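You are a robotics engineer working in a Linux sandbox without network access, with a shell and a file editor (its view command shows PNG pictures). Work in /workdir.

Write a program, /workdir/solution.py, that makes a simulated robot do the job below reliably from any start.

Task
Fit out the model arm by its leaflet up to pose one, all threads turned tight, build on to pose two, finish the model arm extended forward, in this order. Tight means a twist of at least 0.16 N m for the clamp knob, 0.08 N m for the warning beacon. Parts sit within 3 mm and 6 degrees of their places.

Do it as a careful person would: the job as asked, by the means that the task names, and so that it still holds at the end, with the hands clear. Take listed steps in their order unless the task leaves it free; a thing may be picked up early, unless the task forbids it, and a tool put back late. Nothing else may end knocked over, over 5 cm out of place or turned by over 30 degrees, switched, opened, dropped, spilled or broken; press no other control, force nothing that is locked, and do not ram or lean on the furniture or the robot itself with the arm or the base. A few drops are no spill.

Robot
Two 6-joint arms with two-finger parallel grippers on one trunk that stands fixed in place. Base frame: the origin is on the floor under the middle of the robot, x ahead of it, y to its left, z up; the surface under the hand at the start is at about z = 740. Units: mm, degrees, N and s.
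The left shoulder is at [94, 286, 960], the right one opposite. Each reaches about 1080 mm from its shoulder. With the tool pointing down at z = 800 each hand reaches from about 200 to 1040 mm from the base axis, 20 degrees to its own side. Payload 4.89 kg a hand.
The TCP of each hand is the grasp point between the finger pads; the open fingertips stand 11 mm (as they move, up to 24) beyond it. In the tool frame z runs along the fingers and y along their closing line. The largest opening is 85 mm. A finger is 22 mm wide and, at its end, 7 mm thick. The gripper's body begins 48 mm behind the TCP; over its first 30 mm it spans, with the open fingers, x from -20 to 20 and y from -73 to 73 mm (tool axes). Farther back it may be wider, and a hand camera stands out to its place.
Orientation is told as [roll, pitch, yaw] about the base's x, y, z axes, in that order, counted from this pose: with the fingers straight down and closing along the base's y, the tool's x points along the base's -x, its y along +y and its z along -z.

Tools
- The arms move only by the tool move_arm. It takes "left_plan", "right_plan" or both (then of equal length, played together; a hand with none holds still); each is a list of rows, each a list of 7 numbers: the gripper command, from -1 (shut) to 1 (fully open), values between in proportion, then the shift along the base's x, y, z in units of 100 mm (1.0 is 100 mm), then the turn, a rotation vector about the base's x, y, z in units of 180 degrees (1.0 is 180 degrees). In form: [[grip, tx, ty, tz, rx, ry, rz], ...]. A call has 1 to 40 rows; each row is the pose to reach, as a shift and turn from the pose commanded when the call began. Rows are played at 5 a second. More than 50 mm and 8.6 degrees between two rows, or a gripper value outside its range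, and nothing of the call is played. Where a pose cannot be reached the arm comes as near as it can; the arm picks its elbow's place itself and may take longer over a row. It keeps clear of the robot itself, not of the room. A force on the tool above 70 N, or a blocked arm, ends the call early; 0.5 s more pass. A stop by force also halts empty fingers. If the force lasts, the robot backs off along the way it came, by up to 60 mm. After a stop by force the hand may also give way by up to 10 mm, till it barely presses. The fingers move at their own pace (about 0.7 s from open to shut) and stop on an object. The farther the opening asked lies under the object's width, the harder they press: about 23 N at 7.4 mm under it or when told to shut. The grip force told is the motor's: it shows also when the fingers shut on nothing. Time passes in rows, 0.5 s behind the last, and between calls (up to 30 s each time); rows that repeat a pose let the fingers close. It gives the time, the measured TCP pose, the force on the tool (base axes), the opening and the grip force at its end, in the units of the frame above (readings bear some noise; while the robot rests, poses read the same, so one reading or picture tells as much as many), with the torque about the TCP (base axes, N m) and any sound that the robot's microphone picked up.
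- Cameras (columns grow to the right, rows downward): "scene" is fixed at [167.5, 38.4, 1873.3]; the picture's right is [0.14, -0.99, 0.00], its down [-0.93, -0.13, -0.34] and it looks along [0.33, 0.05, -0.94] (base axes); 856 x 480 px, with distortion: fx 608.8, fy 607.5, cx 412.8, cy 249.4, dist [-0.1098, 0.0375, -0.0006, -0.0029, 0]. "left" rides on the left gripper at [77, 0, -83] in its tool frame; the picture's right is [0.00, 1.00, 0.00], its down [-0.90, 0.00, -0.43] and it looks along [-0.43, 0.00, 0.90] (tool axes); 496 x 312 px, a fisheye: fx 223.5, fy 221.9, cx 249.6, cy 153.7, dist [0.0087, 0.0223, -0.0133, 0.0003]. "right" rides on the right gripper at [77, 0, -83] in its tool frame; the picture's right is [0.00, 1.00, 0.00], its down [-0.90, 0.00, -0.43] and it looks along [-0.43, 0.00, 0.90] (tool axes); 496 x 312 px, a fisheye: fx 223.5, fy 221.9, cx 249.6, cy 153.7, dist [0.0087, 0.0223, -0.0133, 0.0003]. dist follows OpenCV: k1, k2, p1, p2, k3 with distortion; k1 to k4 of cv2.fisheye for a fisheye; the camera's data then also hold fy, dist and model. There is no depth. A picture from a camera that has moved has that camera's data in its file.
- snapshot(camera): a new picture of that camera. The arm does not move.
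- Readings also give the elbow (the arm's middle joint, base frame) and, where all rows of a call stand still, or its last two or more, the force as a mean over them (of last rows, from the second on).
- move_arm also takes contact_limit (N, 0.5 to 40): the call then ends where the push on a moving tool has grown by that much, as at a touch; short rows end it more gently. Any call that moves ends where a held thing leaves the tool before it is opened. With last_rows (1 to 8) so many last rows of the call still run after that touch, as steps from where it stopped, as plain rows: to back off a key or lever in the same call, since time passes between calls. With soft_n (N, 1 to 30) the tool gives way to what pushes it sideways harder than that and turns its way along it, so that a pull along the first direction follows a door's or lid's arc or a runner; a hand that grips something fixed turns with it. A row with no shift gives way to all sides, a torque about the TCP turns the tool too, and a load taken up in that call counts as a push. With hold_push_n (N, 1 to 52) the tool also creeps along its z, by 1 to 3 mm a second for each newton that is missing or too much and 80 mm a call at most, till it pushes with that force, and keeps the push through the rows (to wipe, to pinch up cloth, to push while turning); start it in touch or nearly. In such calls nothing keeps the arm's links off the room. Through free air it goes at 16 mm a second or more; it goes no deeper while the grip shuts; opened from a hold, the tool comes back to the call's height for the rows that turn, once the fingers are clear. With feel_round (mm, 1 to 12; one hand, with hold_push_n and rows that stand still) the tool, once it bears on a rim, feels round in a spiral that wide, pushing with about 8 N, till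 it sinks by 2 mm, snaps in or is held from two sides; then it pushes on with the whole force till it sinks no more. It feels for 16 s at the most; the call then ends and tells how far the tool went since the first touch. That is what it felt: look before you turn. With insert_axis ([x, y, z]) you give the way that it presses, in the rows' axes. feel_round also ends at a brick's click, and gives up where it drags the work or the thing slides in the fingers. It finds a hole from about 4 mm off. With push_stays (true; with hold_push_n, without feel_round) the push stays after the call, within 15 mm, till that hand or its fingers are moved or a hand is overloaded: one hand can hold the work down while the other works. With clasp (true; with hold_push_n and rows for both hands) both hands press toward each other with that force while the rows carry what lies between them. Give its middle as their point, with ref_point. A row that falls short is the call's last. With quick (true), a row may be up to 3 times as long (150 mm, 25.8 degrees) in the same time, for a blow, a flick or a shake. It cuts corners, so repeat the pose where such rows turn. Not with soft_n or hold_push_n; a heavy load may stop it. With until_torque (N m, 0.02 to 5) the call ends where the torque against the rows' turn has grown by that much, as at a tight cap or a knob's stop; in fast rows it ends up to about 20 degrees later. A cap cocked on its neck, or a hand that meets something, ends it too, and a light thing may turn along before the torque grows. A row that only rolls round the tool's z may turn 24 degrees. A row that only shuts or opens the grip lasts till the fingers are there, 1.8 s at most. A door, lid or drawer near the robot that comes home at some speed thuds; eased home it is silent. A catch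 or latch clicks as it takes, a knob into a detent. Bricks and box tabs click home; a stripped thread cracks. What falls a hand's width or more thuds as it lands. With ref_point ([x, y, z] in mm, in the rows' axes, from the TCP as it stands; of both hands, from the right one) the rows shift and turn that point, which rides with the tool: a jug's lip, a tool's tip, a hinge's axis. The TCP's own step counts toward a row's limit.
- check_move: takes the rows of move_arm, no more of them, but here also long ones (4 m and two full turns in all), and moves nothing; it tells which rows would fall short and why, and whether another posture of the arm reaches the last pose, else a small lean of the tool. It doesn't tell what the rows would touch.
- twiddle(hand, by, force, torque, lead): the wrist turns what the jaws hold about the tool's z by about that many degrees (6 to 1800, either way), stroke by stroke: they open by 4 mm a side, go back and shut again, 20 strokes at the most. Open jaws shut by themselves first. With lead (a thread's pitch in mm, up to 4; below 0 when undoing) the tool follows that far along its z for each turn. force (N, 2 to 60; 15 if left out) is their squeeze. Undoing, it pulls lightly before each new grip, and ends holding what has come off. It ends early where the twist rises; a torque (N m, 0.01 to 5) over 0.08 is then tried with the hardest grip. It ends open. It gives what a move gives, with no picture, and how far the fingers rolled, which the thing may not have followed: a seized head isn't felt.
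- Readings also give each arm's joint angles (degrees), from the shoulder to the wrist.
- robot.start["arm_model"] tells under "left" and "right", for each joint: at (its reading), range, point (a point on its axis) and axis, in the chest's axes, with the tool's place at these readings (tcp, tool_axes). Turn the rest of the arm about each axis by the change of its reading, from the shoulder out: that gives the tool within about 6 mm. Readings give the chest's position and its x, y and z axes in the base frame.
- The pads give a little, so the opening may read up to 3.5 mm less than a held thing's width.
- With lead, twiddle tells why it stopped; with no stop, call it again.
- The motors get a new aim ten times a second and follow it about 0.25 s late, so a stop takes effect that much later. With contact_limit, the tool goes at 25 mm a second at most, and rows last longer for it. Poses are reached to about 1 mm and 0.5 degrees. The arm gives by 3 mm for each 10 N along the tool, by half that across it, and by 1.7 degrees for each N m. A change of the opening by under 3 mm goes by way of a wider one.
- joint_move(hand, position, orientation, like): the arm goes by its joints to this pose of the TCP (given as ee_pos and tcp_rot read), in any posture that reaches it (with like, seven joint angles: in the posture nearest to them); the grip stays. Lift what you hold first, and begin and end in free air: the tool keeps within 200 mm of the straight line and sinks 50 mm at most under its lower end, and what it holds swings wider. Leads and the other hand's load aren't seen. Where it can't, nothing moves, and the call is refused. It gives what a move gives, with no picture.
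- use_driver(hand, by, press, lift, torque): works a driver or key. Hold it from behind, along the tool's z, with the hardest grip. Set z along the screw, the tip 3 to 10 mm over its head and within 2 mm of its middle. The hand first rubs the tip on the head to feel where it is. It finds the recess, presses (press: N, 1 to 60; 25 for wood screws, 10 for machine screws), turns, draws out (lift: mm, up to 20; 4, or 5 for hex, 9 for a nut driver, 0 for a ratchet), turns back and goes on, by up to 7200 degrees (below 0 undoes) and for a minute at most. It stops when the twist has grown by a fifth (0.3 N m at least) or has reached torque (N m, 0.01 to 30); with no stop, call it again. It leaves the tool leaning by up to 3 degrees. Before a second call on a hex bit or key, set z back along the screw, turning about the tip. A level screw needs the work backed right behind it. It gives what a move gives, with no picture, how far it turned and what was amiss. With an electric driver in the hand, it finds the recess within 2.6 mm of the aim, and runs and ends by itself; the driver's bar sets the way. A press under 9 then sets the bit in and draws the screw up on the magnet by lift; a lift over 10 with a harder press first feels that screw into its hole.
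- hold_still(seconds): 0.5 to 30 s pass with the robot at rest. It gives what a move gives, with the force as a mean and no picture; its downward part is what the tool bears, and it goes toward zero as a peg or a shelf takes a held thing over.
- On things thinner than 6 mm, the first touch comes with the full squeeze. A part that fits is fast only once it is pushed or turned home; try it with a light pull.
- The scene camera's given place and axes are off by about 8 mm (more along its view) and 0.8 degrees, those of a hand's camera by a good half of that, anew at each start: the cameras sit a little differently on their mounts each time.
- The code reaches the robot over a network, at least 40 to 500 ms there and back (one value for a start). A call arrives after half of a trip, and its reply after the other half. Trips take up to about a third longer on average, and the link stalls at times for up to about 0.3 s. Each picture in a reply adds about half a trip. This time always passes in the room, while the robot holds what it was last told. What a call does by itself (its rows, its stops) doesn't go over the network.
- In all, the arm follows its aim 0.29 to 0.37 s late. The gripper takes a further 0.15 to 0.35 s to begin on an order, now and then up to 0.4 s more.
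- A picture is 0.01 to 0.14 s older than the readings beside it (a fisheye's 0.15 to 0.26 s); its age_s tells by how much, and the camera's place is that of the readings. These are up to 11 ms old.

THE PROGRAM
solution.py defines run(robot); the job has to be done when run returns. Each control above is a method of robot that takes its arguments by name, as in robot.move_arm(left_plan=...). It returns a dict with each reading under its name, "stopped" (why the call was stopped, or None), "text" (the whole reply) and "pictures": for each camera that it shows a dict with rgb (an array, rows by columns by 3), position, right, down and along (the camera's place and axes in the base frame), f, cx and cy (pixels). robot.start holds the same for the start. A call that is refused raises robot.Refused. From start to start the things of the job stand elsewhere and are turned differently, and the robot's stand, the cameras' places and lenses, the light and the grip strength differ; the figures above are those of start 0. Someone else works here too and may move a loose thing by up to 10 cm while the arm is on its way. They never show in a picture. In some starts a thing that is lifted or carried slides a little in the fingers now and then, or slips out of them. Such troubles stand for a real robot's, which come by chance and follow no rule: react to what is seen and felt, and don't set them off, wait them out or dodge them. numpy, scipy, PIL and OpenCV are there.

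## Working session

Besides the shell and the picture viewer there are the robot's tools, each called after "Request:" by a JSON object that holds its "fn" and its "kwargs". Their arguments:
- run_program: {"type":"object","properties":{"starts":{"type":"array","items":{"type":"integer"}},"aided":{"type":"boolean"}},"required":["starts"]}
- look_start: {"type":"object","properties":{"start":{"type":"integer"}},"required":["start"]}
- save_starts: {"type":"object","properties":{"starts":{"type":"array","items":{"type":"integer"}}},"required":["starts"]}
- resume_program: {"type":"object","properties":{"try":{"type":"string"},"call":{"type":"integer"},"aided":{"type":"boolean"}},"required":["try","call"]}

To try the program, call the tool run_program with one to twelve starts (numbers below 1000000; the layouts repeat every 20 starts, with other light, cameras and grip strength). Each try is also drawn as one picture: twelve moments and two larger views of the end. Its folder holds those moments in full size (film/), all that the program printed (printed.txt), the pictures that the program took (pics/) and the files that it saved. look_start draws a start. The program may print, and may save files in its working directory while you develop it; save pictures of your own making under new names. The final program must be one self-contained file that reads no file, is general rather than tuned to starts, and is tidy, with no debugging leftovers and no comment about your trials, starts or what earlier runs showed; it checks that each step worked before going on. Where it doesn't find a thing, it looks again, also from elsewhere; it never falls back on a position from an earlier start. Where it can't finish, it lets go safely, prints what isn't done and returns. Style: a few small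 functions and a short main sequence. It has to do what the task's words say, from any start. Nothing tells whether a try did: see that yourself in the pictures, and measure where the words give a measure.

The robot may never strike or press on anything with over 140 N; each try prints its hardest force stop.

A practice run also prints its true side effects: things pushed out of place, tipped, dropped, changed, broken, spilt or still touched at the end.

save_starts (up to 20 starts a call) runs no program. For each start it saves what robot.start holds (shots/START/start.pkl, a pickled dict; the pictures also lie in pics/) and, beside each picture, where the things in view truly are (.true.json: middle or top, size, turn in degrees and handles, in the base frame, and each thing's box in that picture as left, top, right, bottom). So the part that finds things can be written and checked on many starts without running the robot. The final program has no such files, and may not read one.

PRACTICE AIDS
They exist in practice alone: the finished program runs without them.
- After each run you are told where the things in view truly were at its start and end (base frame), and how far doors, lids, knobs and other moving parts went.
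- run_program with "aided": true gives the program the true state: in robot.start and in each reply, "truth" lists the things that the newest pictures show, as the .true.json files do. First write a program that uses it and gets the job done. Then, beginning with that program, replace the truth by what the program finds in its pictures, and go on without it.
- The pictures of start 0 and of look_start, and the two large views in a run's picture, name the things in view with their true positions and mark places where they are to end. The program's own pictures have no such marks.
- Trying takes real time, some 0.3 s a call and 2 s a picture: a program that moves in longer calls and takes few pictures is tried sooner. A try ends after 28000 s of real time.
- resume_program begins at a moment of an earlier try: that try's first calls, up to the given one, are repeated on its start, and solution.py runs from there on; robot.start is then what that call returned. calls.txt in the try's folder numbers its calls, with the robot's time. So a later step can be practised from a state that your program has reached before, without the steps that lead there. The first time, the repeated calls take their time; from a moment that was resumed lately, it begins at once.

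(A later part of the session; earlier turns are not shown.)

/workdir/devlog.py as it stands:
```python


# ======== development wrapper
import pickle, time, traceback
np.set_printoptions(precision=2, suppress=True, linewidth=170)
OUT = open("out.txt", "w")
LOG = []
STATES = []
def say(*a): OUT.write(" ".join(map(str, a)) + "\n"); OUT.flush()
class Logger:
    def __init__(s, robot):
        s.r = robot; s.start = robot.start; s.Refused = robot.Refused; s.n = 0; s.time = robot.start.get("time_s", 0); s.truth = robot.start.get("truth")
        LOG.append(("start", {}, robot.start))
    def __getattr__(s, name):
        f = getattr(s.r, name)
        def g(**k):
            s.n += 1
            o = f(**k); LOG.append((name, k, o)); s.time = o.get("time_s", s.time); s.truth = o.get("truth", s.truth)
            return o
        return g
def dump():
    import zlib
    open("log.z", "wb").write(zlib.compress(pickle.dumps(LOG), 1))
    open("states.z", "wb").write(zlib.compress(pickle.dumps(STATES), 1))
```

View /workdir/v/a.png

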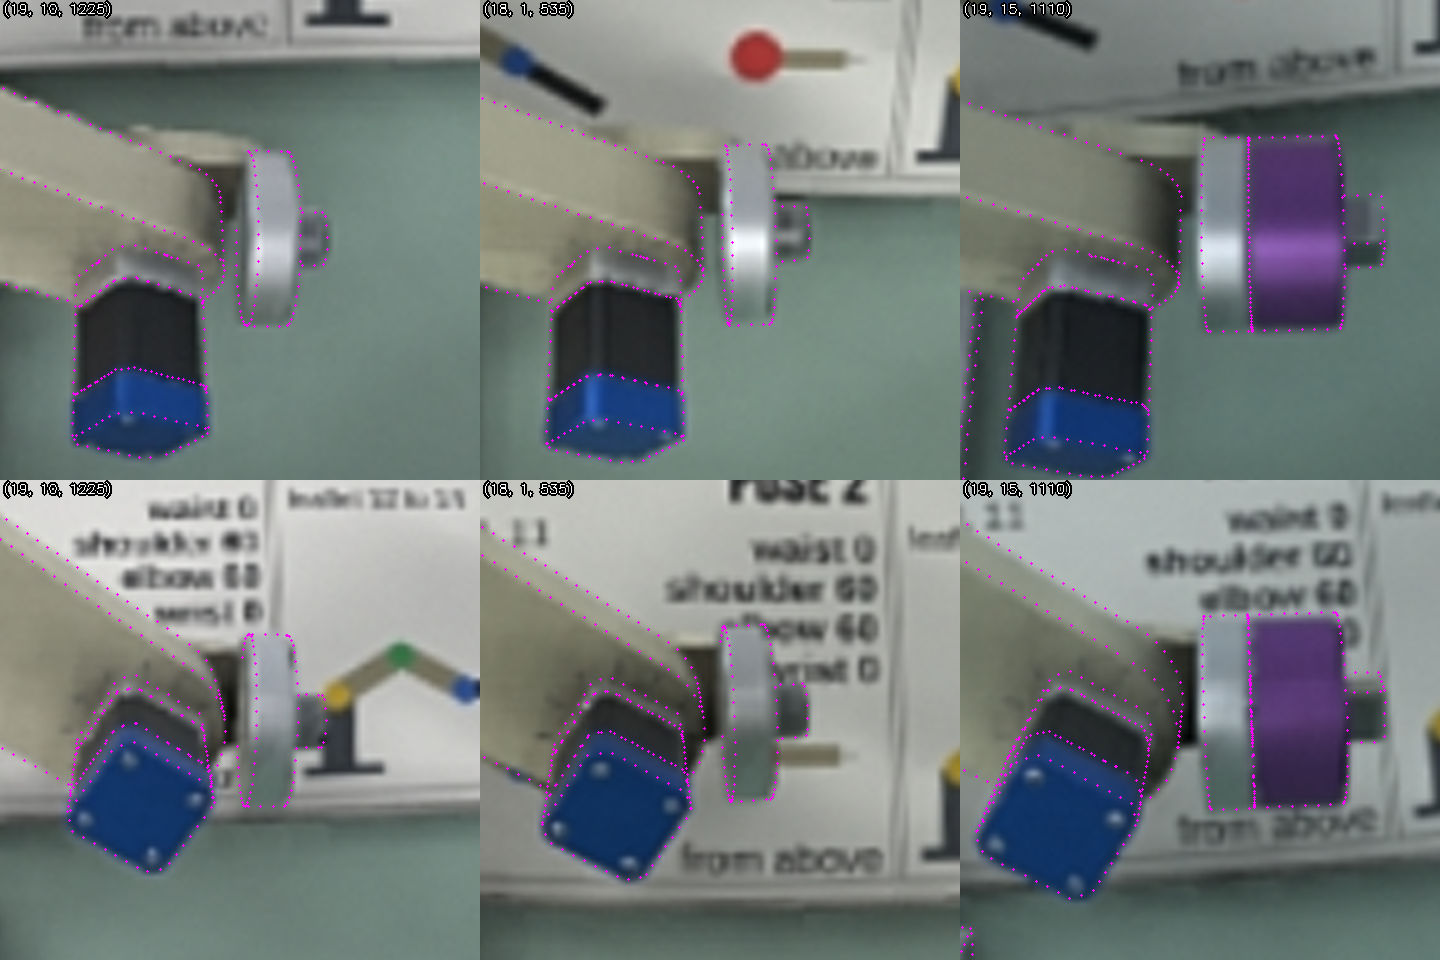

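```bash
cd /workdir && ls && wc -l src/*.py && cat build.sh mk.sh
```

```text
ba.py
basepar.pkl
basepar2.pkl
build.sh
dev.py
devdrop.py
devlog.py
devtrace.py
drops19.pkl
ed.py
ev.py
exp.py
final.py
fit0.py
fitbase.py
fitparts.py
geo0.py
joints.pkl
last.sh
lib0.py
lib1.py
main.py
mk.sh
mkdrops.py
mkjoints.py
mkseats.py
mont.py
off0.pkl
pics
runs
seats.pkl
shots
solution.py
src
src_016
src_017
src_018
start0
t.py
t10.py
t11.py
t12.py
t2.py
t3.py
t4.py
t5.py
t6.py
t7.py
t8.py
t9.py
v
  160 src/a_geometry.py
  226 src/b_kit.py
  101 src/c_arm.py
  111 src/d_seeing.py
  135 src/d_spot.py
  225 src/d_tfit.py
  164 src/e_hand.py
  168 src/f_plan.py
  361 src/g_job.py
 1651 total
#!/bin/sh
# final file
python3 - <<'P'
import glob
open('final.py','w').write('\n\n'.join(open(f).read().strip('\n')+'\n' for f in sorted(glob.glob('src/*.py'))))
P
./build.sh; cat final.py devlog.py devtrace.py > solution.py; python3 -c "import ast;ast.parse(open('solution.py').read())"
```

```bash
cd /workdir && cat src/a_geometry.py src/b_kit.py
```

```text
"""Fit out the model arm by its leaflet and its pose card. Units: mm, degrees, N."""
import copy
import functools
import itertools

import cv2
import numpy as np
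from scipy.optimize import linear_sum_assignment
from scipy.spatial.transform import Rotation, Slerp


class Trouble(Exception):
    """A step did not work out."""


# ---------------------------------------------------------------- geometry

def frame(at=(0, 0, 0), turn=(0, 0, 0)):
    """A rigid transform from a position and a rotation vector."""
    pose = np.eye(4)
    pose[:3, :3] = cv2.Rodrigues(np.radians(np.array(turn, float)))[0]
    pose[:3, 3] = at
    return pose


def spin(angle):
    return frame(turn=(0, 0, angle))


def carry(pose, points):
    """Points of a frame (or of a stack of frames), told in the outer frame."""
    return np.asarray(points, float) @ np.swapaxes(pose[..., :3, :3], -1, -2) + pose[..., None, :3, 3]


def shifted(poses, offsets):
    """The poses, moved by the offsets without turning."""
    offsets = np.asarray(offsets, float)
    moves = np.zeros(offsets.shape[:-1] + (4, 4))
    moves[..., :3, 3] = offsets
    return poses + moves


def backed(poses, distance):
    """Tool poses, drawn back along the fingers."""
    return poses @ frame((0, 0, -distance))


def unit(vectors):
    return vectors / (np.linalg.norm(vectors, axis=-1, keepdims=True) + 1e-12)


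def turn_between(start, end):
    return Rotation.from_matrix(end[..., :3, :3] @ np.swapaxes(start[..., :3, :3], -1, -2)).as_rotvec(degrees=True)


def angle_between(start, end):
    return np.linalg.norm(turn_between(start, end), axis=-1)


def distance_between(start, end):
    return np.linalg.norm((end - start)[..., :3, 3], axis=-1)


def steps_between(start, end):
    """The shift and the turn from one pose to another, as six numbers."""
    return np.concatenate([(end - start)[..., :3, 3], turn_between(start, end)], -1)


def stepped(pose, step):
    return frame(pose[:3, 3] + step[:3], step[3:]) @ frame(-pose[:3, 3]) @ pose


def grid(*axes):
    """Every combination of the values along the axes."""
    return np.array(list(itertools.product(*axes)), float)


def tool_pose(at, roll=0.0, pitch=0.0, yaw=0.0):
    pose = frame(at)
    pose[:3, :3] = Rotation.from_euler("xyz", [roll, pitch, yaw], degrees=True).as_matrix() * [-1, 1, -1]
    return pose


def circle(radius, corners=32):
    angles = np.arange(corners) * 2 * np.pi / corners
    return radius * np.c_[np.cos(angles), np.sin(angles)]


def oblong(length, width, chamfer=0.0):
    a, b = length / 2, width / 2
    half = [(a, chamfer - b), (a, b - chamfer), (a - chamfer, b), (chamfer - a, b)] if chamfer else [(a, -b), (a, b)]
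    return np.r_[half, np.negative(half)]


def link_shape(near_radius, far_radius, length):
    arc = circle(1)[:17]
    return np.r_[far_radius * arc + (0, length), -near_radius * arc]


class Prism:
    """A convex solid: a polygon drawn from z = low to z = high, scaled by taper on the way."""

    def __init__(self, polygon, low, high, colour=None, pose=np.eye(4), taper=1.0):
        n = len(polygon)
        this = np.arange(n)
        after = (this + 1) % n
        self.colour = colour
        self.skin = min(0.15, (high - low) / 4)
        self.corners = carry(pose, np.r_[np.c_[polygon, np.full(n, low)], np.c_[polygon * taper, np.full(n, high)]])
        foot = self.corners[this]
        sides = unit(np.cross(self.corners[after] - foot, self.corners[this + n] - foot))
        self.normals = np.r_[sides, [-pose[:3, 2], pose[:3, 2]]]
        self.offsets = (self.normals * self.corners[np.r_[this, 0, n]]).sum(1)
        self.edges = np.r_[np.c_[this, after], np.c_[this, after] + n, np.c_[after, after + n]]
        self.faces = np.r_[np.c_[this, np.full(n, n)], np.c_[this, np.full(n, n + 1)], np.c_[this, after]]
        self.sharp = self.normals[self.faces].prod(1).sum(1) < 0.5
        self.middle = self.corners.mean(0)
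        self.radius = np.linalg.norm(self.corners - self.middle, axis=1).max()

    def distance(self, points):
        """At most the true distance of each point; below zero inside."""
        return (points @ self.normals.T - self.offsets).max(-1)

    def entry(self, eye, points):
        """What share of the way from the eye to each point lies before this solid; infinite where it is missed."""
        rate = (points - eye) @ self.normals.T
        meet = (self.offsets - self.skin - self.normals @ eye) / np.where(rate == 0, 1e-9, rate)
        enter = np.where(rate < 0, meet, -np.inf).max(1)
        leave = np.where(rate >= 0, meet, np.inf).min(1)
        return np.where((enter < leave) & (leave > 0), enter, np.inf)

    def outline(self, eye, spacing):
        """Points along the edges that show to the eye, and the edges' directions."""
        facing = (self.normals @ eye > self.offsets)[self.faces]
        shown = (facing[:, 0] != facing[:, 1]) | (facing.all(1) & self.sharp)
        starts, ends = self.corners[self.edges[shown].T]
        marks = np.r_[0, np.cumsum(np.linalg.norm(ends - starts, axis=1))]
        along = np.arange(spacing / 2, marks[-1], spacing)
        edge = np.searchsorted(marks, along) - 1
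        directions = unit(ends - starts)[edge]
        return starts[edge] + directions * (along - marks[edge])[:, None], directions


def entries(bodies, eye, points):
    """Prism.entry for each solid of the bodies, which are pairs of a pose and its solids; row 0 is for no solid."""
    shares = np.full((1 + sum(len(solids) for _, solids in bodies), len(points)), np.inf)
    rows = iter(shares[1:])
    for pose, solids in bodies:
        local = carry(np.linalg.inv(pose), np.r_[[eye], points])
        rays = unit(local[1:] - local[0])
        for solid, row in zip(solids, rows):
            towards = solid.middle - local[0]
            near = towards @ towards - (rays @ towards) ** 2 < solid.radius ** 2
            if near.any():
                row[near] = solid.entry(local[0], local[1:][near])
    return shares


def hidden(bodies, eye, points):
    return entries(bodies, eye, points).min(0) < 1
# ---------------------------------------------------------------- the kit

ACROSS = np.array([[0, 0, 1, 0], [1, 0, 0, 0], [0, 1, 0, 0], [0, 0, 0, 1.0]])  # z along a hinge, y along its link
FRONT = (0, -90, 0)  # turns z out of a link's front face


def motor(width, chamfer, colour, length=34, shaft=0, peg=0):
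    shape = oblong(width, width, chamfer)
    solids = [Prism(shape, 0, 7, "steel"), Prism(shape, 7, length - 8.5, "black"),
              Prism(shape, length - 8.5, length, colour)]
    solids += [Prism(oblong(shaft, shaft), -10, 0, "steel")] if shaft else []
    return solids + ([Prism(circle(peg), length, length + 8, "steel")] if peg else [])


def bore(shape, colour):
    """The mouth of the hole in a part's underside."""
    return Prism(shape, -0.05, 0, colour)


def model_hand():
    solids = [Prism(oblong(41.5, 25.5), 0, 23, "black")]
    for side in (-1, 1):
        solids += [Prism(oblong(12, 16), 23, 28, "steel", frame((13 * side, 0, 0))),
                   Prism(oblong(6, 11.5), 28, 46, "steel", frame((11 * side, 0, 0)))]
    return solids


def socket(face, height, ring, width):
    pose = frame((0, 0, height)) @ ACROSS
    return [Prism(shape, face - 0.05, face, "steel", pose) for shape in (circle(ring), oblong(width, width))]


# Each link's solids. The base's origin is on the table under the waist; forward is its -y.
LINKS = {
    "base": [Prism(oblong(130, 270), 0, 7.6, "grey", frame((0, 25, 0))),
             Prism(circle(32), 8, 46, "black"),
             Prism(oblong(38, 88), 8, 27.5, "black", frame((0, 44, 0))),
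             Prism(oblong(10, 10), 28, 38, "steel", frame((0, 66, 0))),
             Prism(circle(12), 8, 20, "black", frame((25, 128, 0))),
             Prism(circle(4.2), 20, 29.5, "steel", frame((25, 128, 0))),
             Prism(circle(16), 8, 20, "yellow", frame((43, -72, 0))),
             Prism(circle(4.6), 20, 28, "black", frame((43, -72, 0))),
             Prism(circle(4), 8, 20, None, frame((-46, 138, 0))),
             Prism(circle(4), 8, 20, None, frame((-46, -88, 0)))],
    "waist": [Prism(circle(36), 46, 58, "beige"),
              Prism(circle(26), -34, -17, "beige", frame((0, 0, 90)) @ ACROSS),
              Prism(oblong(10, 40), 58, 90, None, frame((-22, 0, 0)))] + socket(-34, 90, 15, 12),
    "shoulder": [Prism(link_shape(24.7, 21.9, 90), -15, 5, "beige", ACROSS)] + socket(-15, 90, 12.8, 10),
    "elbow": [Prism(link_shape(20.5, 17, 85), 6.2, 23.6, "beige", ACROSS)] + socket(6.2, 85, 9.7, 8),
    "wrist": [Prism(circle(18), 22, 30, "steel", frame((15, 0, 0))),
              Prism(circle(5.5), 30, 37.7, "steel", frame((15, 0, 0))),
              Prism(link_shape(14, 12, 14), 25, 33, None, ACROSS)],
}
# Each joint's place on the link before it, and its axis.
JOINTS = {"waist": ((0, 0, 0), (0, 0, 1)), "shoulder": ((0, 0, 90), (1, 0, 0)),
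          "elbow": ((0, 0, 90), (1, 0, 0)), "wrist": ((0, 0, 85), (1, 0, 0))}
TRUNK = [Prism(oblong(340, 1000), 0, 1000)]
CELL = 4.0  # of the map of the table
START_POSE = {"waist": -30.0, "shoulder": 0.0, "elbow": 0.0, "wrist": 0.0}


class Part:
    """A loose part. Its origin is the middle of the face that it sits on; it goes home along -z."""

    def __init__(self, name, solids, colour, middle, folds, link, seat, depth, torque=None, tilts=(0, 90, 180)):
        self.name, self.solids, self.colour = name, solids, colour
        self.middle = middle  # the height at which it is gripped
        self.folds = folds  # how many turns about z look alike; 0 if all do
        self.link, self.seat = link, seat
        self.depth = depth  # how far it slides or screws till it is home
        self.torque = torque  # the twist that makes a threaded part tight
        self.corners = np.concatenate([solid.corners for solid in solids])
        self.centre = (self.corners.min(0) + self.corners.max(0)) / 2
        self.round = len(solids[0].corners) > 16
        # The ways that it can lie on a table, the usual one first.
        turns = [frame(turn=(0, tilt, 0)) for tilt in tilts] + [frame(turn=(90, 0, 0))] * (folds == 2)
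        self.rests = [self.resting(turn, 0.0) for turn in turns]
        self.pose = None  # while it is loose, if it is known
        self.fitted = False
        self.perched = False  # on its seat, but not fast
        self.dropped = False  # so that it may lie any way up
        self.not_at = []  # where a close look didn't show it
        self.misses = 0  # how often it would not go on

    @property
    def place(self):
        return carry(self.pose, [self.centre])[0]

    def width(self, direction=(0, 1, 0)):
        return np.ptp(self.corners @ np.transpose(direction), axis=0)

    def alike(self):
        """The turns about z that leave the part's shape as it is."""
        return np.array([spin(angle) for angle in range(0, 360, 360 // self.folds if self.folds else 15)])

    def headings(self, rest, point):
        """The poses that differ when the part lies so with that point of it over the origin."""
        rest = frame(-carry(rest, [point])[0] * (1, 1, 0)) @ rest
        full = 360 if abs(rest[2, 2]) < 0.99 else 360 // self.folds if self.folds else 1
        return np.array([spin(yaw) @ rest for yaw in range(0, full, 15)])

    def foot(self, pose):
        return carry(pose, self.corners)[:, 2].min()

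    def resting(self, pose, floor):
        """The pose, lowered or raised till the part lies on the floor."""
        return frame((0, 0, floor - self.foot(pose))) @ pose


def make_parts():
    knob = [Prism(circle(14), 0, 20, "black"), bore(circle(4.5), "black")]
    red = motor(35, 4, "red", 36) + [bore(oblong(11, 11), "steel")]
    stop = [Prism(circle(13), 0, 12, "red"), Prism(circle(16.8), 12, 19, "red"),
            Prism(circle(16.8), 19, 24, "red", taper=0.65), bore(circle(5), "red")]
    beacon = [Prism(circle(14.2), 0, 14.5, "black"), Prism(circle(13.5), 14.5, 34, "orange"),
              Prism(circle(13.5), 34, 41, "orange", taper=0.6)]
    white = [Prism(circle(16), 0, 14.5, "light"), bore(circle(5.5), "light")]
    orange = [Prism(circle(13), 0, 14.5, "orange"), bore(circle(5.5), "orange")]
    sensor = [Prism(circle(17.9), 0, 16, "purple"), Prism(oblong(10, 10), 16, 24, "steel"), bore(circle(6), "purple")]
    parts = [
        Part("rear clamp knob", knob, "black", 14, 0, "base", frame((-46, 138, 8)), 12, torque=0.22),
        Part("front clamp knob", knob, "black", 14, 0, "base", frame((-46, -88, 8)), 12, torque=0.22),
        Part("red motor", red, "red", 18, 4, "base", frame((0, 66, 28)), 10),
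        Part("stop button", stop, "red", 15, 0, "base", frame((43, -72, 20)), 8, tilts=(0, 75, 180)),
        Part("warning beacon", beacon, "orange", 21, 0, "base", frame((25, 128, 20)), 8.5, torque=0.13),
        Part("yellow motor", motor(35, 4, "yellow", shaft=10.2, peg=5), "yellow", 24, 4,
             "waist", frame((-34, 0, 90), FRONT), 10, tilts=(90, 180, 0, 147, 39)),
        Part("white encoder", white, "light", 8, 0, "waist", frame((-68, 0, 90), FRONT), 8),
        Part("green motor", motor(28, 3.2, "green", shaft=8.2, peg=5), "green", 24, 4,
             "shoulder", frame((-15, 0, 90), FRONT), 10, tilts=(90, 180, 0, 140)),
        Part("orange encoder", orange, "orange", 8, 0, "shoulder", frame((-49, 0, 90), FRONT), 8),
        Part("blue motor", motor(20, 2.5, "blue", shaft=6.3), "blue", 27, 4,
             "elbow", frame((6, 0, 85), FRONT), 10, tilts=(90, 180, 0)),
        Part("force sensor", sensor, "purple", 8, 4, "wrist", frame((15, 0, 30)), 8, tilts=(0, 90, 150, 180)),
        Part("model hand", model_hand(), "black", 12, 2, "wrist", frame((15, 0, 46)), 8),
    ]
    return {part.name: part for part in parts}


class World:
    """What is known of the bench: the model, its parts and whatever else stands there."""

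    def __init__(self, table):
        self.base = frame((0, 0, table))
        self.angles = dict(START_POSE)
        self.parts = make_parts()
        self.apart = np.full((1, 1), 1000.0)  # for each cell of the table, how far it is from any clutter

    @property
    def table(self):
        return self.base[2, 3]

    def links(self, base=None, **angles):
        """Each link's pose, optionally for another place of the base or other joint angles."""
        pose = self.base if base is None else base
        poses = {"base": pose}
        for name, (at, axis) in JOINTS.items():
            poses[name] = pose = pose @ frame(at, np.multiply(axis, angles.get(name, self.angles[name])))
        return poses

    def seat(self, part):
        return self.links()[part.link] @ part.seat

    def model(self, base=None, beyond="base", **angles):
        """The model from a link outward, with what is fitted to it, as bodies."""
        links = self.links(base, **angles)
        names = list(LINKS)[list(LINKS).index(beyond):]
        parts = [part for part in self.parts.values() if part.fitted and part.link in names]
        return [(links[name], LINKS[name]) for name in names] + [(links[p.link] @ p.seat, p.solids) for p in parts]

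    def loose(self):
        return [part for part in self.parts.values() if not part.fitted]

    def lying(self, *but):
        """The loose parts whose places are known, but for these."""
        return [part for part in self.loose() if part.pose is not None and part not in but]

    def bodies(self, *but, **angles):
        return self.model(**angles) + [(part.pose, part.solids) for part in self.lying(*but)] + [(np.eye(4), TRUNK)]

    def in_the_lane(self):
        """The loose parts that the model would hang over when it reaches forward."""
        places = {part: carry(np.linalg.inv(self.base), [part.place])[0] for part in self.lying() if not part.perched}
        return [part for part, (x, y, _) in places.items() if abs(x) < 85 and -295 < y < 0]

    def free_spot(self, part):
        """A roomy place on the table in front of the model."""
        spots = carry(self.base, [(x, y, 0) for x in range(-280, -130, 20) for y in range(-200, 201, 20)])
        others = [other.place for other in self.lying(part)]
        apart = np.linalg.norm(spots[:, None] - [*others, self.base[:3, 3]], axis=2).min(1)
        return spots[np.argmax(np.minimum(apart, 130) - 0.1 * np.linalg.norm(spots - spots.mean(0), axis=1))]

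    def floor(self, point):
        """The height of what a thing at this place lies on: the table or the base's plate."""
        local = carry(np.linalg.inv(self.base), [point]) * (1, 1, 0) + (0, 0, 4)
        return self.table + 8.0 * (LINKS["base"][0].distance(local)[0] < 0)

    def from_clutter(self, points):
        cells = np.rint((points[..., :2] + (0, 900)) / CELL).astype(int).clip(0, np.subtract(self.apart.shape, 1))
        return self.apart[cells[..., 0], cells[..., 1]]

    def is_free(self, point):
        """Whether a loose part may lie there: on the bench round the model, not in clutter or in the model itself."""
        local = carry(np.linalg.inv(self.base), [point])
        return (point[0] > 200 and np.linalg.norm(local) < 640 and self.from_clutter(point) > 0
                and min(solid.distance(local * (1, 1, 0) + (0, 0, 14))[0] for solid in LINKS["base"]) > 5)

    def room(self, balls, bodies):
        """How much room each ball has, up to 30 mm. Clutter is taken to rise steeply, like a leaning card."""
        centres, radii = balls[..., :3].reshape(-1, 3), balls[..., 3].ravel()
        heights = centres[:, 2] - self.table
        over_clutter = np.maximum(0.9 * self.from_clutter(centres) + 0.42 * heights, heights - 290)
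        left = np.minimum(np.minimum(heights, over_clutter) - radii, 30.0)
        for pose, solids in bodies:
            middles = carry(pose, [solid.middle for solid in solids])
            reach = max(np.linalg.norm(middle - middles[0]) + solid.radius for middle, solid in zip(middles, solids))
            near = np.flatnonzero(np.linalg.norm(centres - middles[0], axis=1) - radii < reach + left)
            local = carry(np.linalg.inv(pose), centres[near])
            for solid in solids:
                beyond = np.linalg.norm(local - solid.middle, axis=1) - solid.radius - radii[near]
                close = beyond < left[near]
                gaps = np.maximum(solid.distance(local[close]) - radii[near[close]], beyond[close])
                left[near[close]] = np.minimum(left[near[close]], gaps)
        return left.reshape(balls.shape[:-1])
```

```bash
cd /workdir && cat src/c_arm.py src/d_seeing.py src/d_spot.py
```

```text
# ---------------------------------------------------------------- the robot's arms

UPPER_ARM, FOREARM, WRIST_ASIDE, WRIST_STEP, TOOL_LENGTH = 425.0, 392.0, 134.0, 100.0, 242.0
CAMERA_MOUNT = np.array([[0, -0.9027, -0.4302, 77], [1, 0, 0, 0], [0, -0.4302, 0.9027, -83], [0, 0, 0, 1]])
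WIDEST = 85.0


def fingertip(gap):
    """How far the fingertips stand beyond the TCP."""
    return np.sqrt(57.0 ** 2 - (gap / 2 - 5) ** 2) - 32.3


def gripper_balls(gap):
    """The gripper and its camera as balls (x, y, z, radius) in the tool frame, with the room that they need."""
    tip, inner = fingertip(gap), gap / 2
    balls = [(0, 0, -112, 48), (0, 0, -145, 50), (0, 0, -180, 55), (0, 0, -68, 24),
             (82, 0, -95, 31), (55, 0, -118, 22)]
    for side in (-1, 1):
        balls += [(x, side * (inner + y), tip - z, 1.2) for x in (-11, 0, 11) for y in (0, 7) for z in (0, 8, 16)]
        balls += [(x, side * y, z, radius) for x in (-1, 1) for x, y, z, radius in (
            (5 * x, inner + 8, tip - 25, 8), (4 * x, inner + 14, tip - 38, 11), (10 * x, inner + 9, tip - 45, 10),
            (5 * x, inner + 24, tip - 51, 10), (10 * x, inner / 2 + 10, -48, 11))]
        balls += [(0, side * (inner / 2 + 43), tip / 2 - 63, 15), (0, side * 59, -64 - gap / 4, 15),
                  (0, side * 30, -72, 25)]
    return np.array(balls, float)


def gripper_solids(gap):
    """What of the gripper stands in its own camera's view."""
    tip, inner = fingertip(gap), gap / 2
    solids = [Prism(oblong(44, 170), -100, -50)]
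    for side in (-1, 1):
        solids += [Prism(oblong(25, 16), tip - 40, tip + 2, None, frame((0, side * (inner + 7), 0))),
                   Prism(oblong(42, 70 - inner), -55, tip - 32, None, frame((0, side * (37 + inner / 2), 0)))]
    return solids


class Kinematics:
    """One arm's joints and links for given tool poses, with the elbow up."""

    def __init__(self, side, start):
        model = start["arm_model"][side]
        self.sign = 1.0 if side == "left" else -1.0
        self.shoulder = np.add(start["chest position"], model["point"][0])
        self.limits = np.delete(model["range"], 2, axis=0)

    def axes(self, at, along):
        """The wrist's centre from the shoulder, and the axes: ahead, aside and of the wrist's middle joint."""
        wrist = at - TOOL_LENGTH * along - self.shoulder
        swing = np.arcsin(np.minimum(WRIST_ASIDE / np.hypot(wrist[:, 0], wrist[:, 1]), 1))
        heading = np.arctan2(wrist[:, 1], wrist[:, 0]) + self.sign * swing
        ahead = np.c_[np.cos(heading), np.sin(heading), np.zeros(len(at))]
        aside = np.cross((0, 0, 1), ahead)
        return wrist, ahead, aside, unit(np.cross(along, aside))

    def solve(self, poses):
        """The six joint angles for each pose (not a number out of reach), and the links as balls."""
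        across, along = poses[:, :3, 0], poses[:, :3, 2]
        wrist, ahead, aside, middle = self.axes(poses[:, :3, 3], along)
        end = wrist - WRIST_STEP * middle
        out, up = (end * ahead).sum(1), end[:, 2]
        cosine = (out ** 2 + up ** 2 - UPPER_ARM ** 2 - FOREARM ** 2) / (2 * UPPER_ARM * FOREARM)
        bend = np.arccos(np.where(abs(cosine) < 1, cosine, np.nan))
        lean = np.arctan2(out, up) - np.arctan2(FOREARM * np.sin(bend), UPPER_ARM + FOREARM * np.cos(bend))
        joints = np.degrees(np.c_[
            -self.sign * np.arctan2(ahead[:, 1], ahead[:, 0]), lean, bend,
            lean + bend + np.arctan2(middle[:, 2], (middle * ahead).sum(1)),
            np.arccos(np.clip(-self.sign * (along * aside).sum(1), -1, 1)),
            self.sign * np.arctan2((across * np.cross(along, middle)).sum(1), -(across * middle).sum(1))])
        elbow = UPPER_ARM * (np.sin(lean)[:, None] * ahead + np.cos(lean)[:, None] * (0, 0, 1))
        outward = self.sign * aside
        forearm_end = end + 127 * outward
        centres = [wrist + k * along for k in (-25, 25)] + [end + k * middle for k in (-25, 15, 55)]
        centres += [end + k * outward for k in (45, 90, 150)]
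        centres += [forearm_end + k * (elbow - forearm_end) for k in (0, 0.15, 0.3, 0.5)]
        centres = np.nan_to_num(np.stack(centres, 1)) + self.shoulder
        return joints, np.concatenate([centres, np.full(centres.shape[:2] + (1,), 60.0)], 2)

    def slack(self, joints):
        """How many degrees the joints stay within their ranges, and away from a stretched elbow or wrist."""
        low = np.maximum(self.limits[:, 0], (-180, -180, 14, -180, 22, -180)) + 4
        high = np.minimum(self.limits[:, 1], (180, 180, 160, 270, 158, 180)) - 4
        return np.nan_to_num(np.minimum(joints - low, high - joints).min(1), nan=-100.0)

    def sweep(self, start, end, step=25.0, turn=5.0):
        """Tool poses along a straight line, rolling the way that the last joint can."""
        rolls = self.solve(np.array([start, end]))[0][:, 5] * self.sign
        tilt = np.degrees(np.arccos(np.clip(start[:3, 2] @ end[:3, 2], -1, 1)))
        length = np.linalg.norm(end[:3, 3] - start[:3, 3])
        count = int(max(length / step, (tilt + abs(rolls[1] - rolls[0])) / turn + length / 100)) + 1
        share = np.arange(1, count + 1)[:, None] / count
        at = start[:3, 3] + share * (end[:3, 3] - start[:3, 3])
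        along = unit(start[:3, 2] + share * (end[:3, 2] - start[:3, 2]))
        middle = self.axes(at, along)[3]
        roll = np.radians(rolls[0] + share * (rolls[1] - rolls[0]))
        across = np.sin(roll) * np.cross(along, middle) - np.cos(roll) * middle
        poses = np.tile(np.eye(4), (count, 1, 1))
        poses[:, :3] = np.stack([across, np.cross(along, across), along, at], 2)
        return poses


# ---------------------------------------------------------------- pictures

MAT = np.array([0.85, 1.0, 0.9])  # the mat's colour in white light
COLOURS = ("unseen", "mat", "black", "light", "red", "orange", "yellow", "green", "blue", "purple")


class Camera:
    """A hand's fisheye: its lens, and what has been learned of its mount and its colour cast."""

    def __init__(self, picture):
        self.focal = np.array([picture["f"], picture["fy"]])
        self.centre = np.array([picture["cx"], picture["cy"]])
        self.bend = np.r_[picture["dist"][::-1], 1.0]
        rows, columns = picture["rgb"].shape[:2]
        self.pixels = np.dstack(np.meshgrid(np.arange(columns), np.arange(rows)))
        offsets = (self.pixels - self.centre) / self.focal
        angle = bent = np.linalg.norm(offsets, axis=2, keepdims=True)
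        for _ in range(8):
            angle = bent / np.polyval(self.bend, angle ** 2)
        self.rays = np.dstack([unit(offsets) * np.sin(angle), np.cos(angle)])
        self.lit = bent[..., 0] < 1.02
        self.lit[[0, 1, -2, -1]] = self.lit[:, [0, 1, -2, -1]] = False
        self.mount, self.shift = np.zeros(6), np.zeros(3)
        self.white = None

    def project(self, local):
        aside = np.hypot(local[..., :1], local[..., 1:2]) + 1e-9
        angle = np.arctan2(aside, local[..., 2:])
        return local[..., :2] / aside * angle * np.polyval(self.bend, angle ** 2) * self.focal + self.centre

    def pose(self, told, mount=None, shift=None):
        """The true pose for a pose that a picture tells."""
        mount = self.mount if mount is None else mount
        return frame(self.shift if shift is None else shift) @ told @ frame(mount[:3], mount[3:])


class View:
    """One picture of a hand's camera."""

    def __init__(self, picture, camera, gap):
        self.camera, self.gap = camera, gap
        self.rgb = picture["rgb"].astype(np.float32)
        axes = Rotation.from_matrix(np.c_[picture["right"], picture["down"], picture["along"]])
        self.told = frame(picture["position"], axes.as_rotvec(degrees=True))
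        self.trial = None
        self.load = []  # what is held and hides the things behind it

    @property
    def pose(self):
        return self.camera.pose(self.told) if self.trial is None else self.trial

    def moved(self, pose):
        """The same picture, supposed to be taken from that pose."""
        view = copy.copy(self)
        view.trial = pose
        return view

    @property
    def eye(self):
        return self.pose[:3, 3]

    @property
    def tool(self):
        return frame(self.camera.shift) @ self.told @ np.linalg.inv(CAMERA_MOUNT)

    @property
    def gripper(self):
        return [(self.tool, gripper_solids(self.gap)), *self.load]

    def project(self, points, pose=None):
        pose = self.pose if pose is None else pose
        return self.camera.project((points - pose[:3, 3]) @ pose[:3, :3])

    def pick_out(self, image, points):
        """What an image of this view holds where the points show; its border stands for all outside."""
        pixels = np.rint(self.project(points)).astype(int)
        return image[pixels[..., 1].clip(0, image.shape[0] - 1), pixels[..., 0].clip(0, image.shape[1] - 1)]

    def on_level(self, pixels, height):
        """Where the rays of the pixels meet a level plane."""
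        pixels = np.rint(pixels).astype(int)
        rays = self.camera.rays[pixels[..., 1], pixels[..., 0]] @ self.pose[:3, :3].T
        return self.eye + rays * ((height - self.eye[2]) / np.minimum(rays[..., 2:], -0.01))

    def free(self):
        """The pixels that show the room, not the gripper or the lens's rim."""
        rays = self.camera.rays[::2, ::2]
        covered = hidden(self.gripper, self.eye, carry(self.pose, 300 * rays.reshape(-1, 3))).reshape(rays.shape[:2])
        return self.camera.lit & (cv2.resize(covered.astype(np.uint8), self.camera.lit.shape[::-1]) == 0)

    def colours(self):
        """Each pixel's index in COLOURS. A camera's first view, mostly of the mat, sets its white."""
        if self.camera.white is None:
            below = self.camera.rays @ self.pose[2, :3] < -0.8
            self.camera.white = MAT / np.median(self.rgb[self.free & below], axis=0)
        rgb = (cv2.GaussianBlur(self.rgb, (0, 0), 0.6) * self.camera.white).astype(np.float32)
        hue, saturation, value = cv2.split(cv2.cvtColor(rgb, cv2.COLOR_RGB2HSV))
        greenish = rgb @ (-0.5, 1, -0.5) > 0.09 * rgb.mean(2)
        mat = greenish & (hue > 85) & (hue < 190) & (saturation < 0.33) & (value > 0.3)
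        if (mat & self.free).mean() > 0.05:
            value = value / np.median(value[mat & self.free])
        strong = (saturation > 0.33) & (value > 0.22)
        tints = 4 + np.digitize((hue + 30) % 360 - 30, (14, 39, 90, 180, 245))
        return np.select([~self.free, strong, mat, value < 0.63], [0, tints, 1, 2], 3).astype(np.uint8)

    def blobs(self, colour):
        """The middle and the size in pixels of each patch of a colour."""
        stats, middles = cv2.connectedComponentsWithStats((self.colours == COLOURS.index(colour)).astype(np.uint8))[2:]
        return middles[1:], stats[1:, cv2.CC_STAT_AREA]
# ---------------------------------------------------------------- finding things by their colours

def likeness(expected):
    """How well each of COLOURS agrees with what a surface is expected to show."""
    agrees = {"around": {"mat": 1.0, "light": 0.6, "black": 0.3}, "black": {"black": 1.0, "light": 0.2},
              "light": {"light": 1.0, "black": 0.3}, "steel": {"light": 1.0, "black": 0.6, "mat": 0.4},
              "grey": {"light": 1.0}, "beige": {"light": 1.0, "yellow": 0.5}}.get(expected, {expected: 1.0})
    return np.array([agrees.get(colour, 0.0) for colour in COLOURS])


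def sketch(bodies, eye, cells):
    """Dots on the bodies as the eye sees them, and in a ring round them, by their expected colour."""
    corners = np.concatenate([carry(pose, solid.corners) for pose, solids in bodies for solid in solids])
    middle = (corners.min(0) + corners.max(0)) / 2
    radius = np.linalg.norm(corners - middle, axis=1).max()
    across = np.linalg.svd([middle - eye])[2][1:]
    steps = np.linspace(-1, 1, cells) * radius * (1 + 10 / cells)
    dots = middle + np.dstack(np.meshgrid(steps, steps)).reshape(-1, 2) @ across
    shares = entries(bodies, eye, dots)
    colours = np.array([None] + [solid.colour for _, solids in bodies for solid in solids])[shares.argmin(0)]
    hit = np.isfinite(shares.min(0))
    dots[hit] = eye + shares.min(0)[hit, None] * (dots[hit] - eye)
    grids = {colour: (colours == colour).reshape(cells, cells).astype(np.uint8) for colour in set(colours) - {None}}
    depths = {colour: cv2.distanceTransform(grid, cv2.DIST_L2, 3).ravel() for colour, grid in grids.items()}
    sketched = {colour: dots[depth > min(1.5, depth.max() - 0.5)] for colour, depth in depths.items()}
    apart = cv2.distanceTransform((~hit).reshape(cells, cells).astype(np.uint8), cv2.DIST_L2, 3).ravel()
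    return {**sketched, "around": dots[(apart > 2.5) & (apart < 4.2)]}


def match(views, bodies, shifts, others=(), cells=30):
    """For each shift of the bodies, how well the views' colours agree with them, from 0 to 1."""
    agreed, seen, shown = {}, {}, 0.0
    for view in views:
        sketched = sketch(bodies, view.eye, cells)
        for colour, dots in sketched.items():
            open_dots = dots[~hidden(others, view.eye, dots)]
            found = view.pick_out(view.colours, open_dots + shifts[:, None])
            agreed[colour] = agreed.get(colour, 0) + likeness(colour)[found].sum(1)
            seen[colour] = seen.get(colour, 0) + (found > 0).sum(1)
            shown = shown + (found > 0).sum(1) / sum(map(len, sketched.values()))
    weights = np.array([np.sqrt(count + 1) for count in seen.values()])
    means = np.array([agreed[colour] / (count + 1) for colour, count in seen.items()])
    return np.exp((weights * np.log(0.95 * means + 0.05)).sum(0) / weights.sum(0)) * np.minimum(shown / 0.7, 1)


def best_match(views, place, poses, reach, others=(), cells=30):
    """Of the poses, shifted level by up to reach, the one where place(pose) agrees best: its score and it."""
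    steps = np.linspace(-reach, reach, 7)
    shifts = grid(steps, steps, [0])
    scores = np.array([match(views, place(pose), shifts, others, cells) for pose in poses])
    which, shift = np.unravel_index(scores.argmax(), scores.shape)
    return scores.max(), frame(shifts[shift]) @ poses[which]


def patches(views, colour, height, size):
    """Places at a height where a view shows a patch of the colour, about that many mm across."""
    found = []
    for view in views:
        middles, areas = view.blobs(colour)
        points = view.on_level(middles, height)
        distances = np.linalg.norm(points - view.eye, axis=1)
        across = np.sqrt(areas) * distances / view.camera.focal[0]
        keep = (areas > 5) & (across > 0.25 * size) & (across < 2 * size) & (distances < 700)
        found += zip(distances[keep], points[keep])
    places = []
    for _, point in sorted(found, key=lambda pair: pair[0]):
        if all(np.linalg.norm(point - place) > 12 for place in places):
            places.append(point)
    return places


def views_of(views, point, others=(), count=3):
    """The nearest views that show the point."""
    showing = [view for view in views
               if view.pick_out(view.free, point) and not hidden(others, view.eye, point[None])[0]]
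    return sorted(showing, key=lambda view: np.linalg.norm(view.eye - point))[:count]


def spot_base(world, views):
    """The base's pose, starting from the yellow collar of the stop button; None if it doesn't show."""
    collar = next(solid for solid in LINKS["base"] if solid.colour == "yellow").middle
    found = [(0.0, None)]
    for point in patches(views, "yellow", world.table + collar[2], 30):
        poses = [frame(point) @ spin(yaw) @ frame(-collar) for yaw in range(-20, 21, 10)]
        near = views_of(views, poses[2][:3, 3])
        if near and match(near[:1], [(poses[2], LINKS["base"])], np.zeros((1, 3)))[0] > 0.25:
            found.append(best_match(near, world.model, poses, 12, cells=50))
    score, pose = max(found, key=lambda pair: pair[0])
    return pose if score > 0.6 else None


def part_candidates(world, part, views):
    """Each place where the part may lie, as a score and a pose."""
    model = world.model()
    mark = next(solid for solid in part.solids if solid.colour == part.colour).middle
    found = []
    for rank, rest in enumerate(part.rests if part.dropped else part.rests[:1]):
        for point in patches(views, part.colour, world.table + carry(rest, [mark])[0, 2], part.width()):
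            near = views_of(views, point, model)
            if near and world.is_free(point):
                poses = frame((*point[:2], world.floor(point))) @ part.headings(rest, mark)
                score, pose = best_match(near, lambda pose: [(pose, part.solids)], poses, 9, model)
                doubts = sum(np.linalg.norm(point - place) < 35 for place in part.not_at)
                found.append((score - 0.02 * bool(rank) - 0.08 * doubts, pose))
    return found


def spot_parts(world, views):
    """Share the places out among the loose parts so that all agree best; a part that doesn't show gets none."""
    parts, places, offers = world.loose(), [], {}
    found = [(score, index, pose) for index, part in enumerate(parts)
             for score, pose in part_candidates(world, part, views) if score > 0.55]
    for score, index, pose in sorted(found, key=lambda entry: -entry[0]):
        centre = carry(pose, [parts[index].centre])[0, :2]
        place = next((k for k, other in enumerate(places) if np.linalg.norm(centre - other) < 22), len(places))
        places += [centre] * (place == len(places))
        offers.setdefault((index, place), (score, pose))
    gains = np.zeros((len(parts), len(places) + len(parts)))
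    for pair, (score, _) in offers.items():
        gains[pair] = score - 0.55
    for index, place in zip(*linear_sum_assignment(gains, maximize=True)):
        parts[index].pose = offers.get((index, place), (0, None))[1]


def map_clutter(world, views):
    """Mark as clutter every wide patch of the table where the views don't show the mat."""
    x, y = np.meshgrid(np.arange(0, 1400, CELL), np.arange(-900, 900, CELL), indexing="ij")
    cells = np.c_[x.ravel(), y.ravel(), np.full(x.size, world.table)]
    shown = np.array([view.pick_out(view.colours, cells) * ~hidden(world.model(), view.eye, cells) for view in views])
    mat = (shown == COLOURS.index("mat")).sum(0) > 0.6 * (shown > 0).sum(0)
    plate = LINKS["base"][0].distance(carry(np.linalg.inv(world.base), cells)) < 25
    covered = (cv2.blur(1.0 * (~mat & ~plate).reshape(x.shape) * (x > 330), (9, 9)) > 0.5).astype(np.uint8)
    covered = cv2.morphologyEx(covered, cv2.MORPH_OPEN, np.ones((19, 19)))
    world.apart = CELL * (cv2.distanceTransform(1 - covered, cv2.DIST_L2, 5)
                          - cv2.distanceTransform(covered, cv2.DIST_L2, 5))
```

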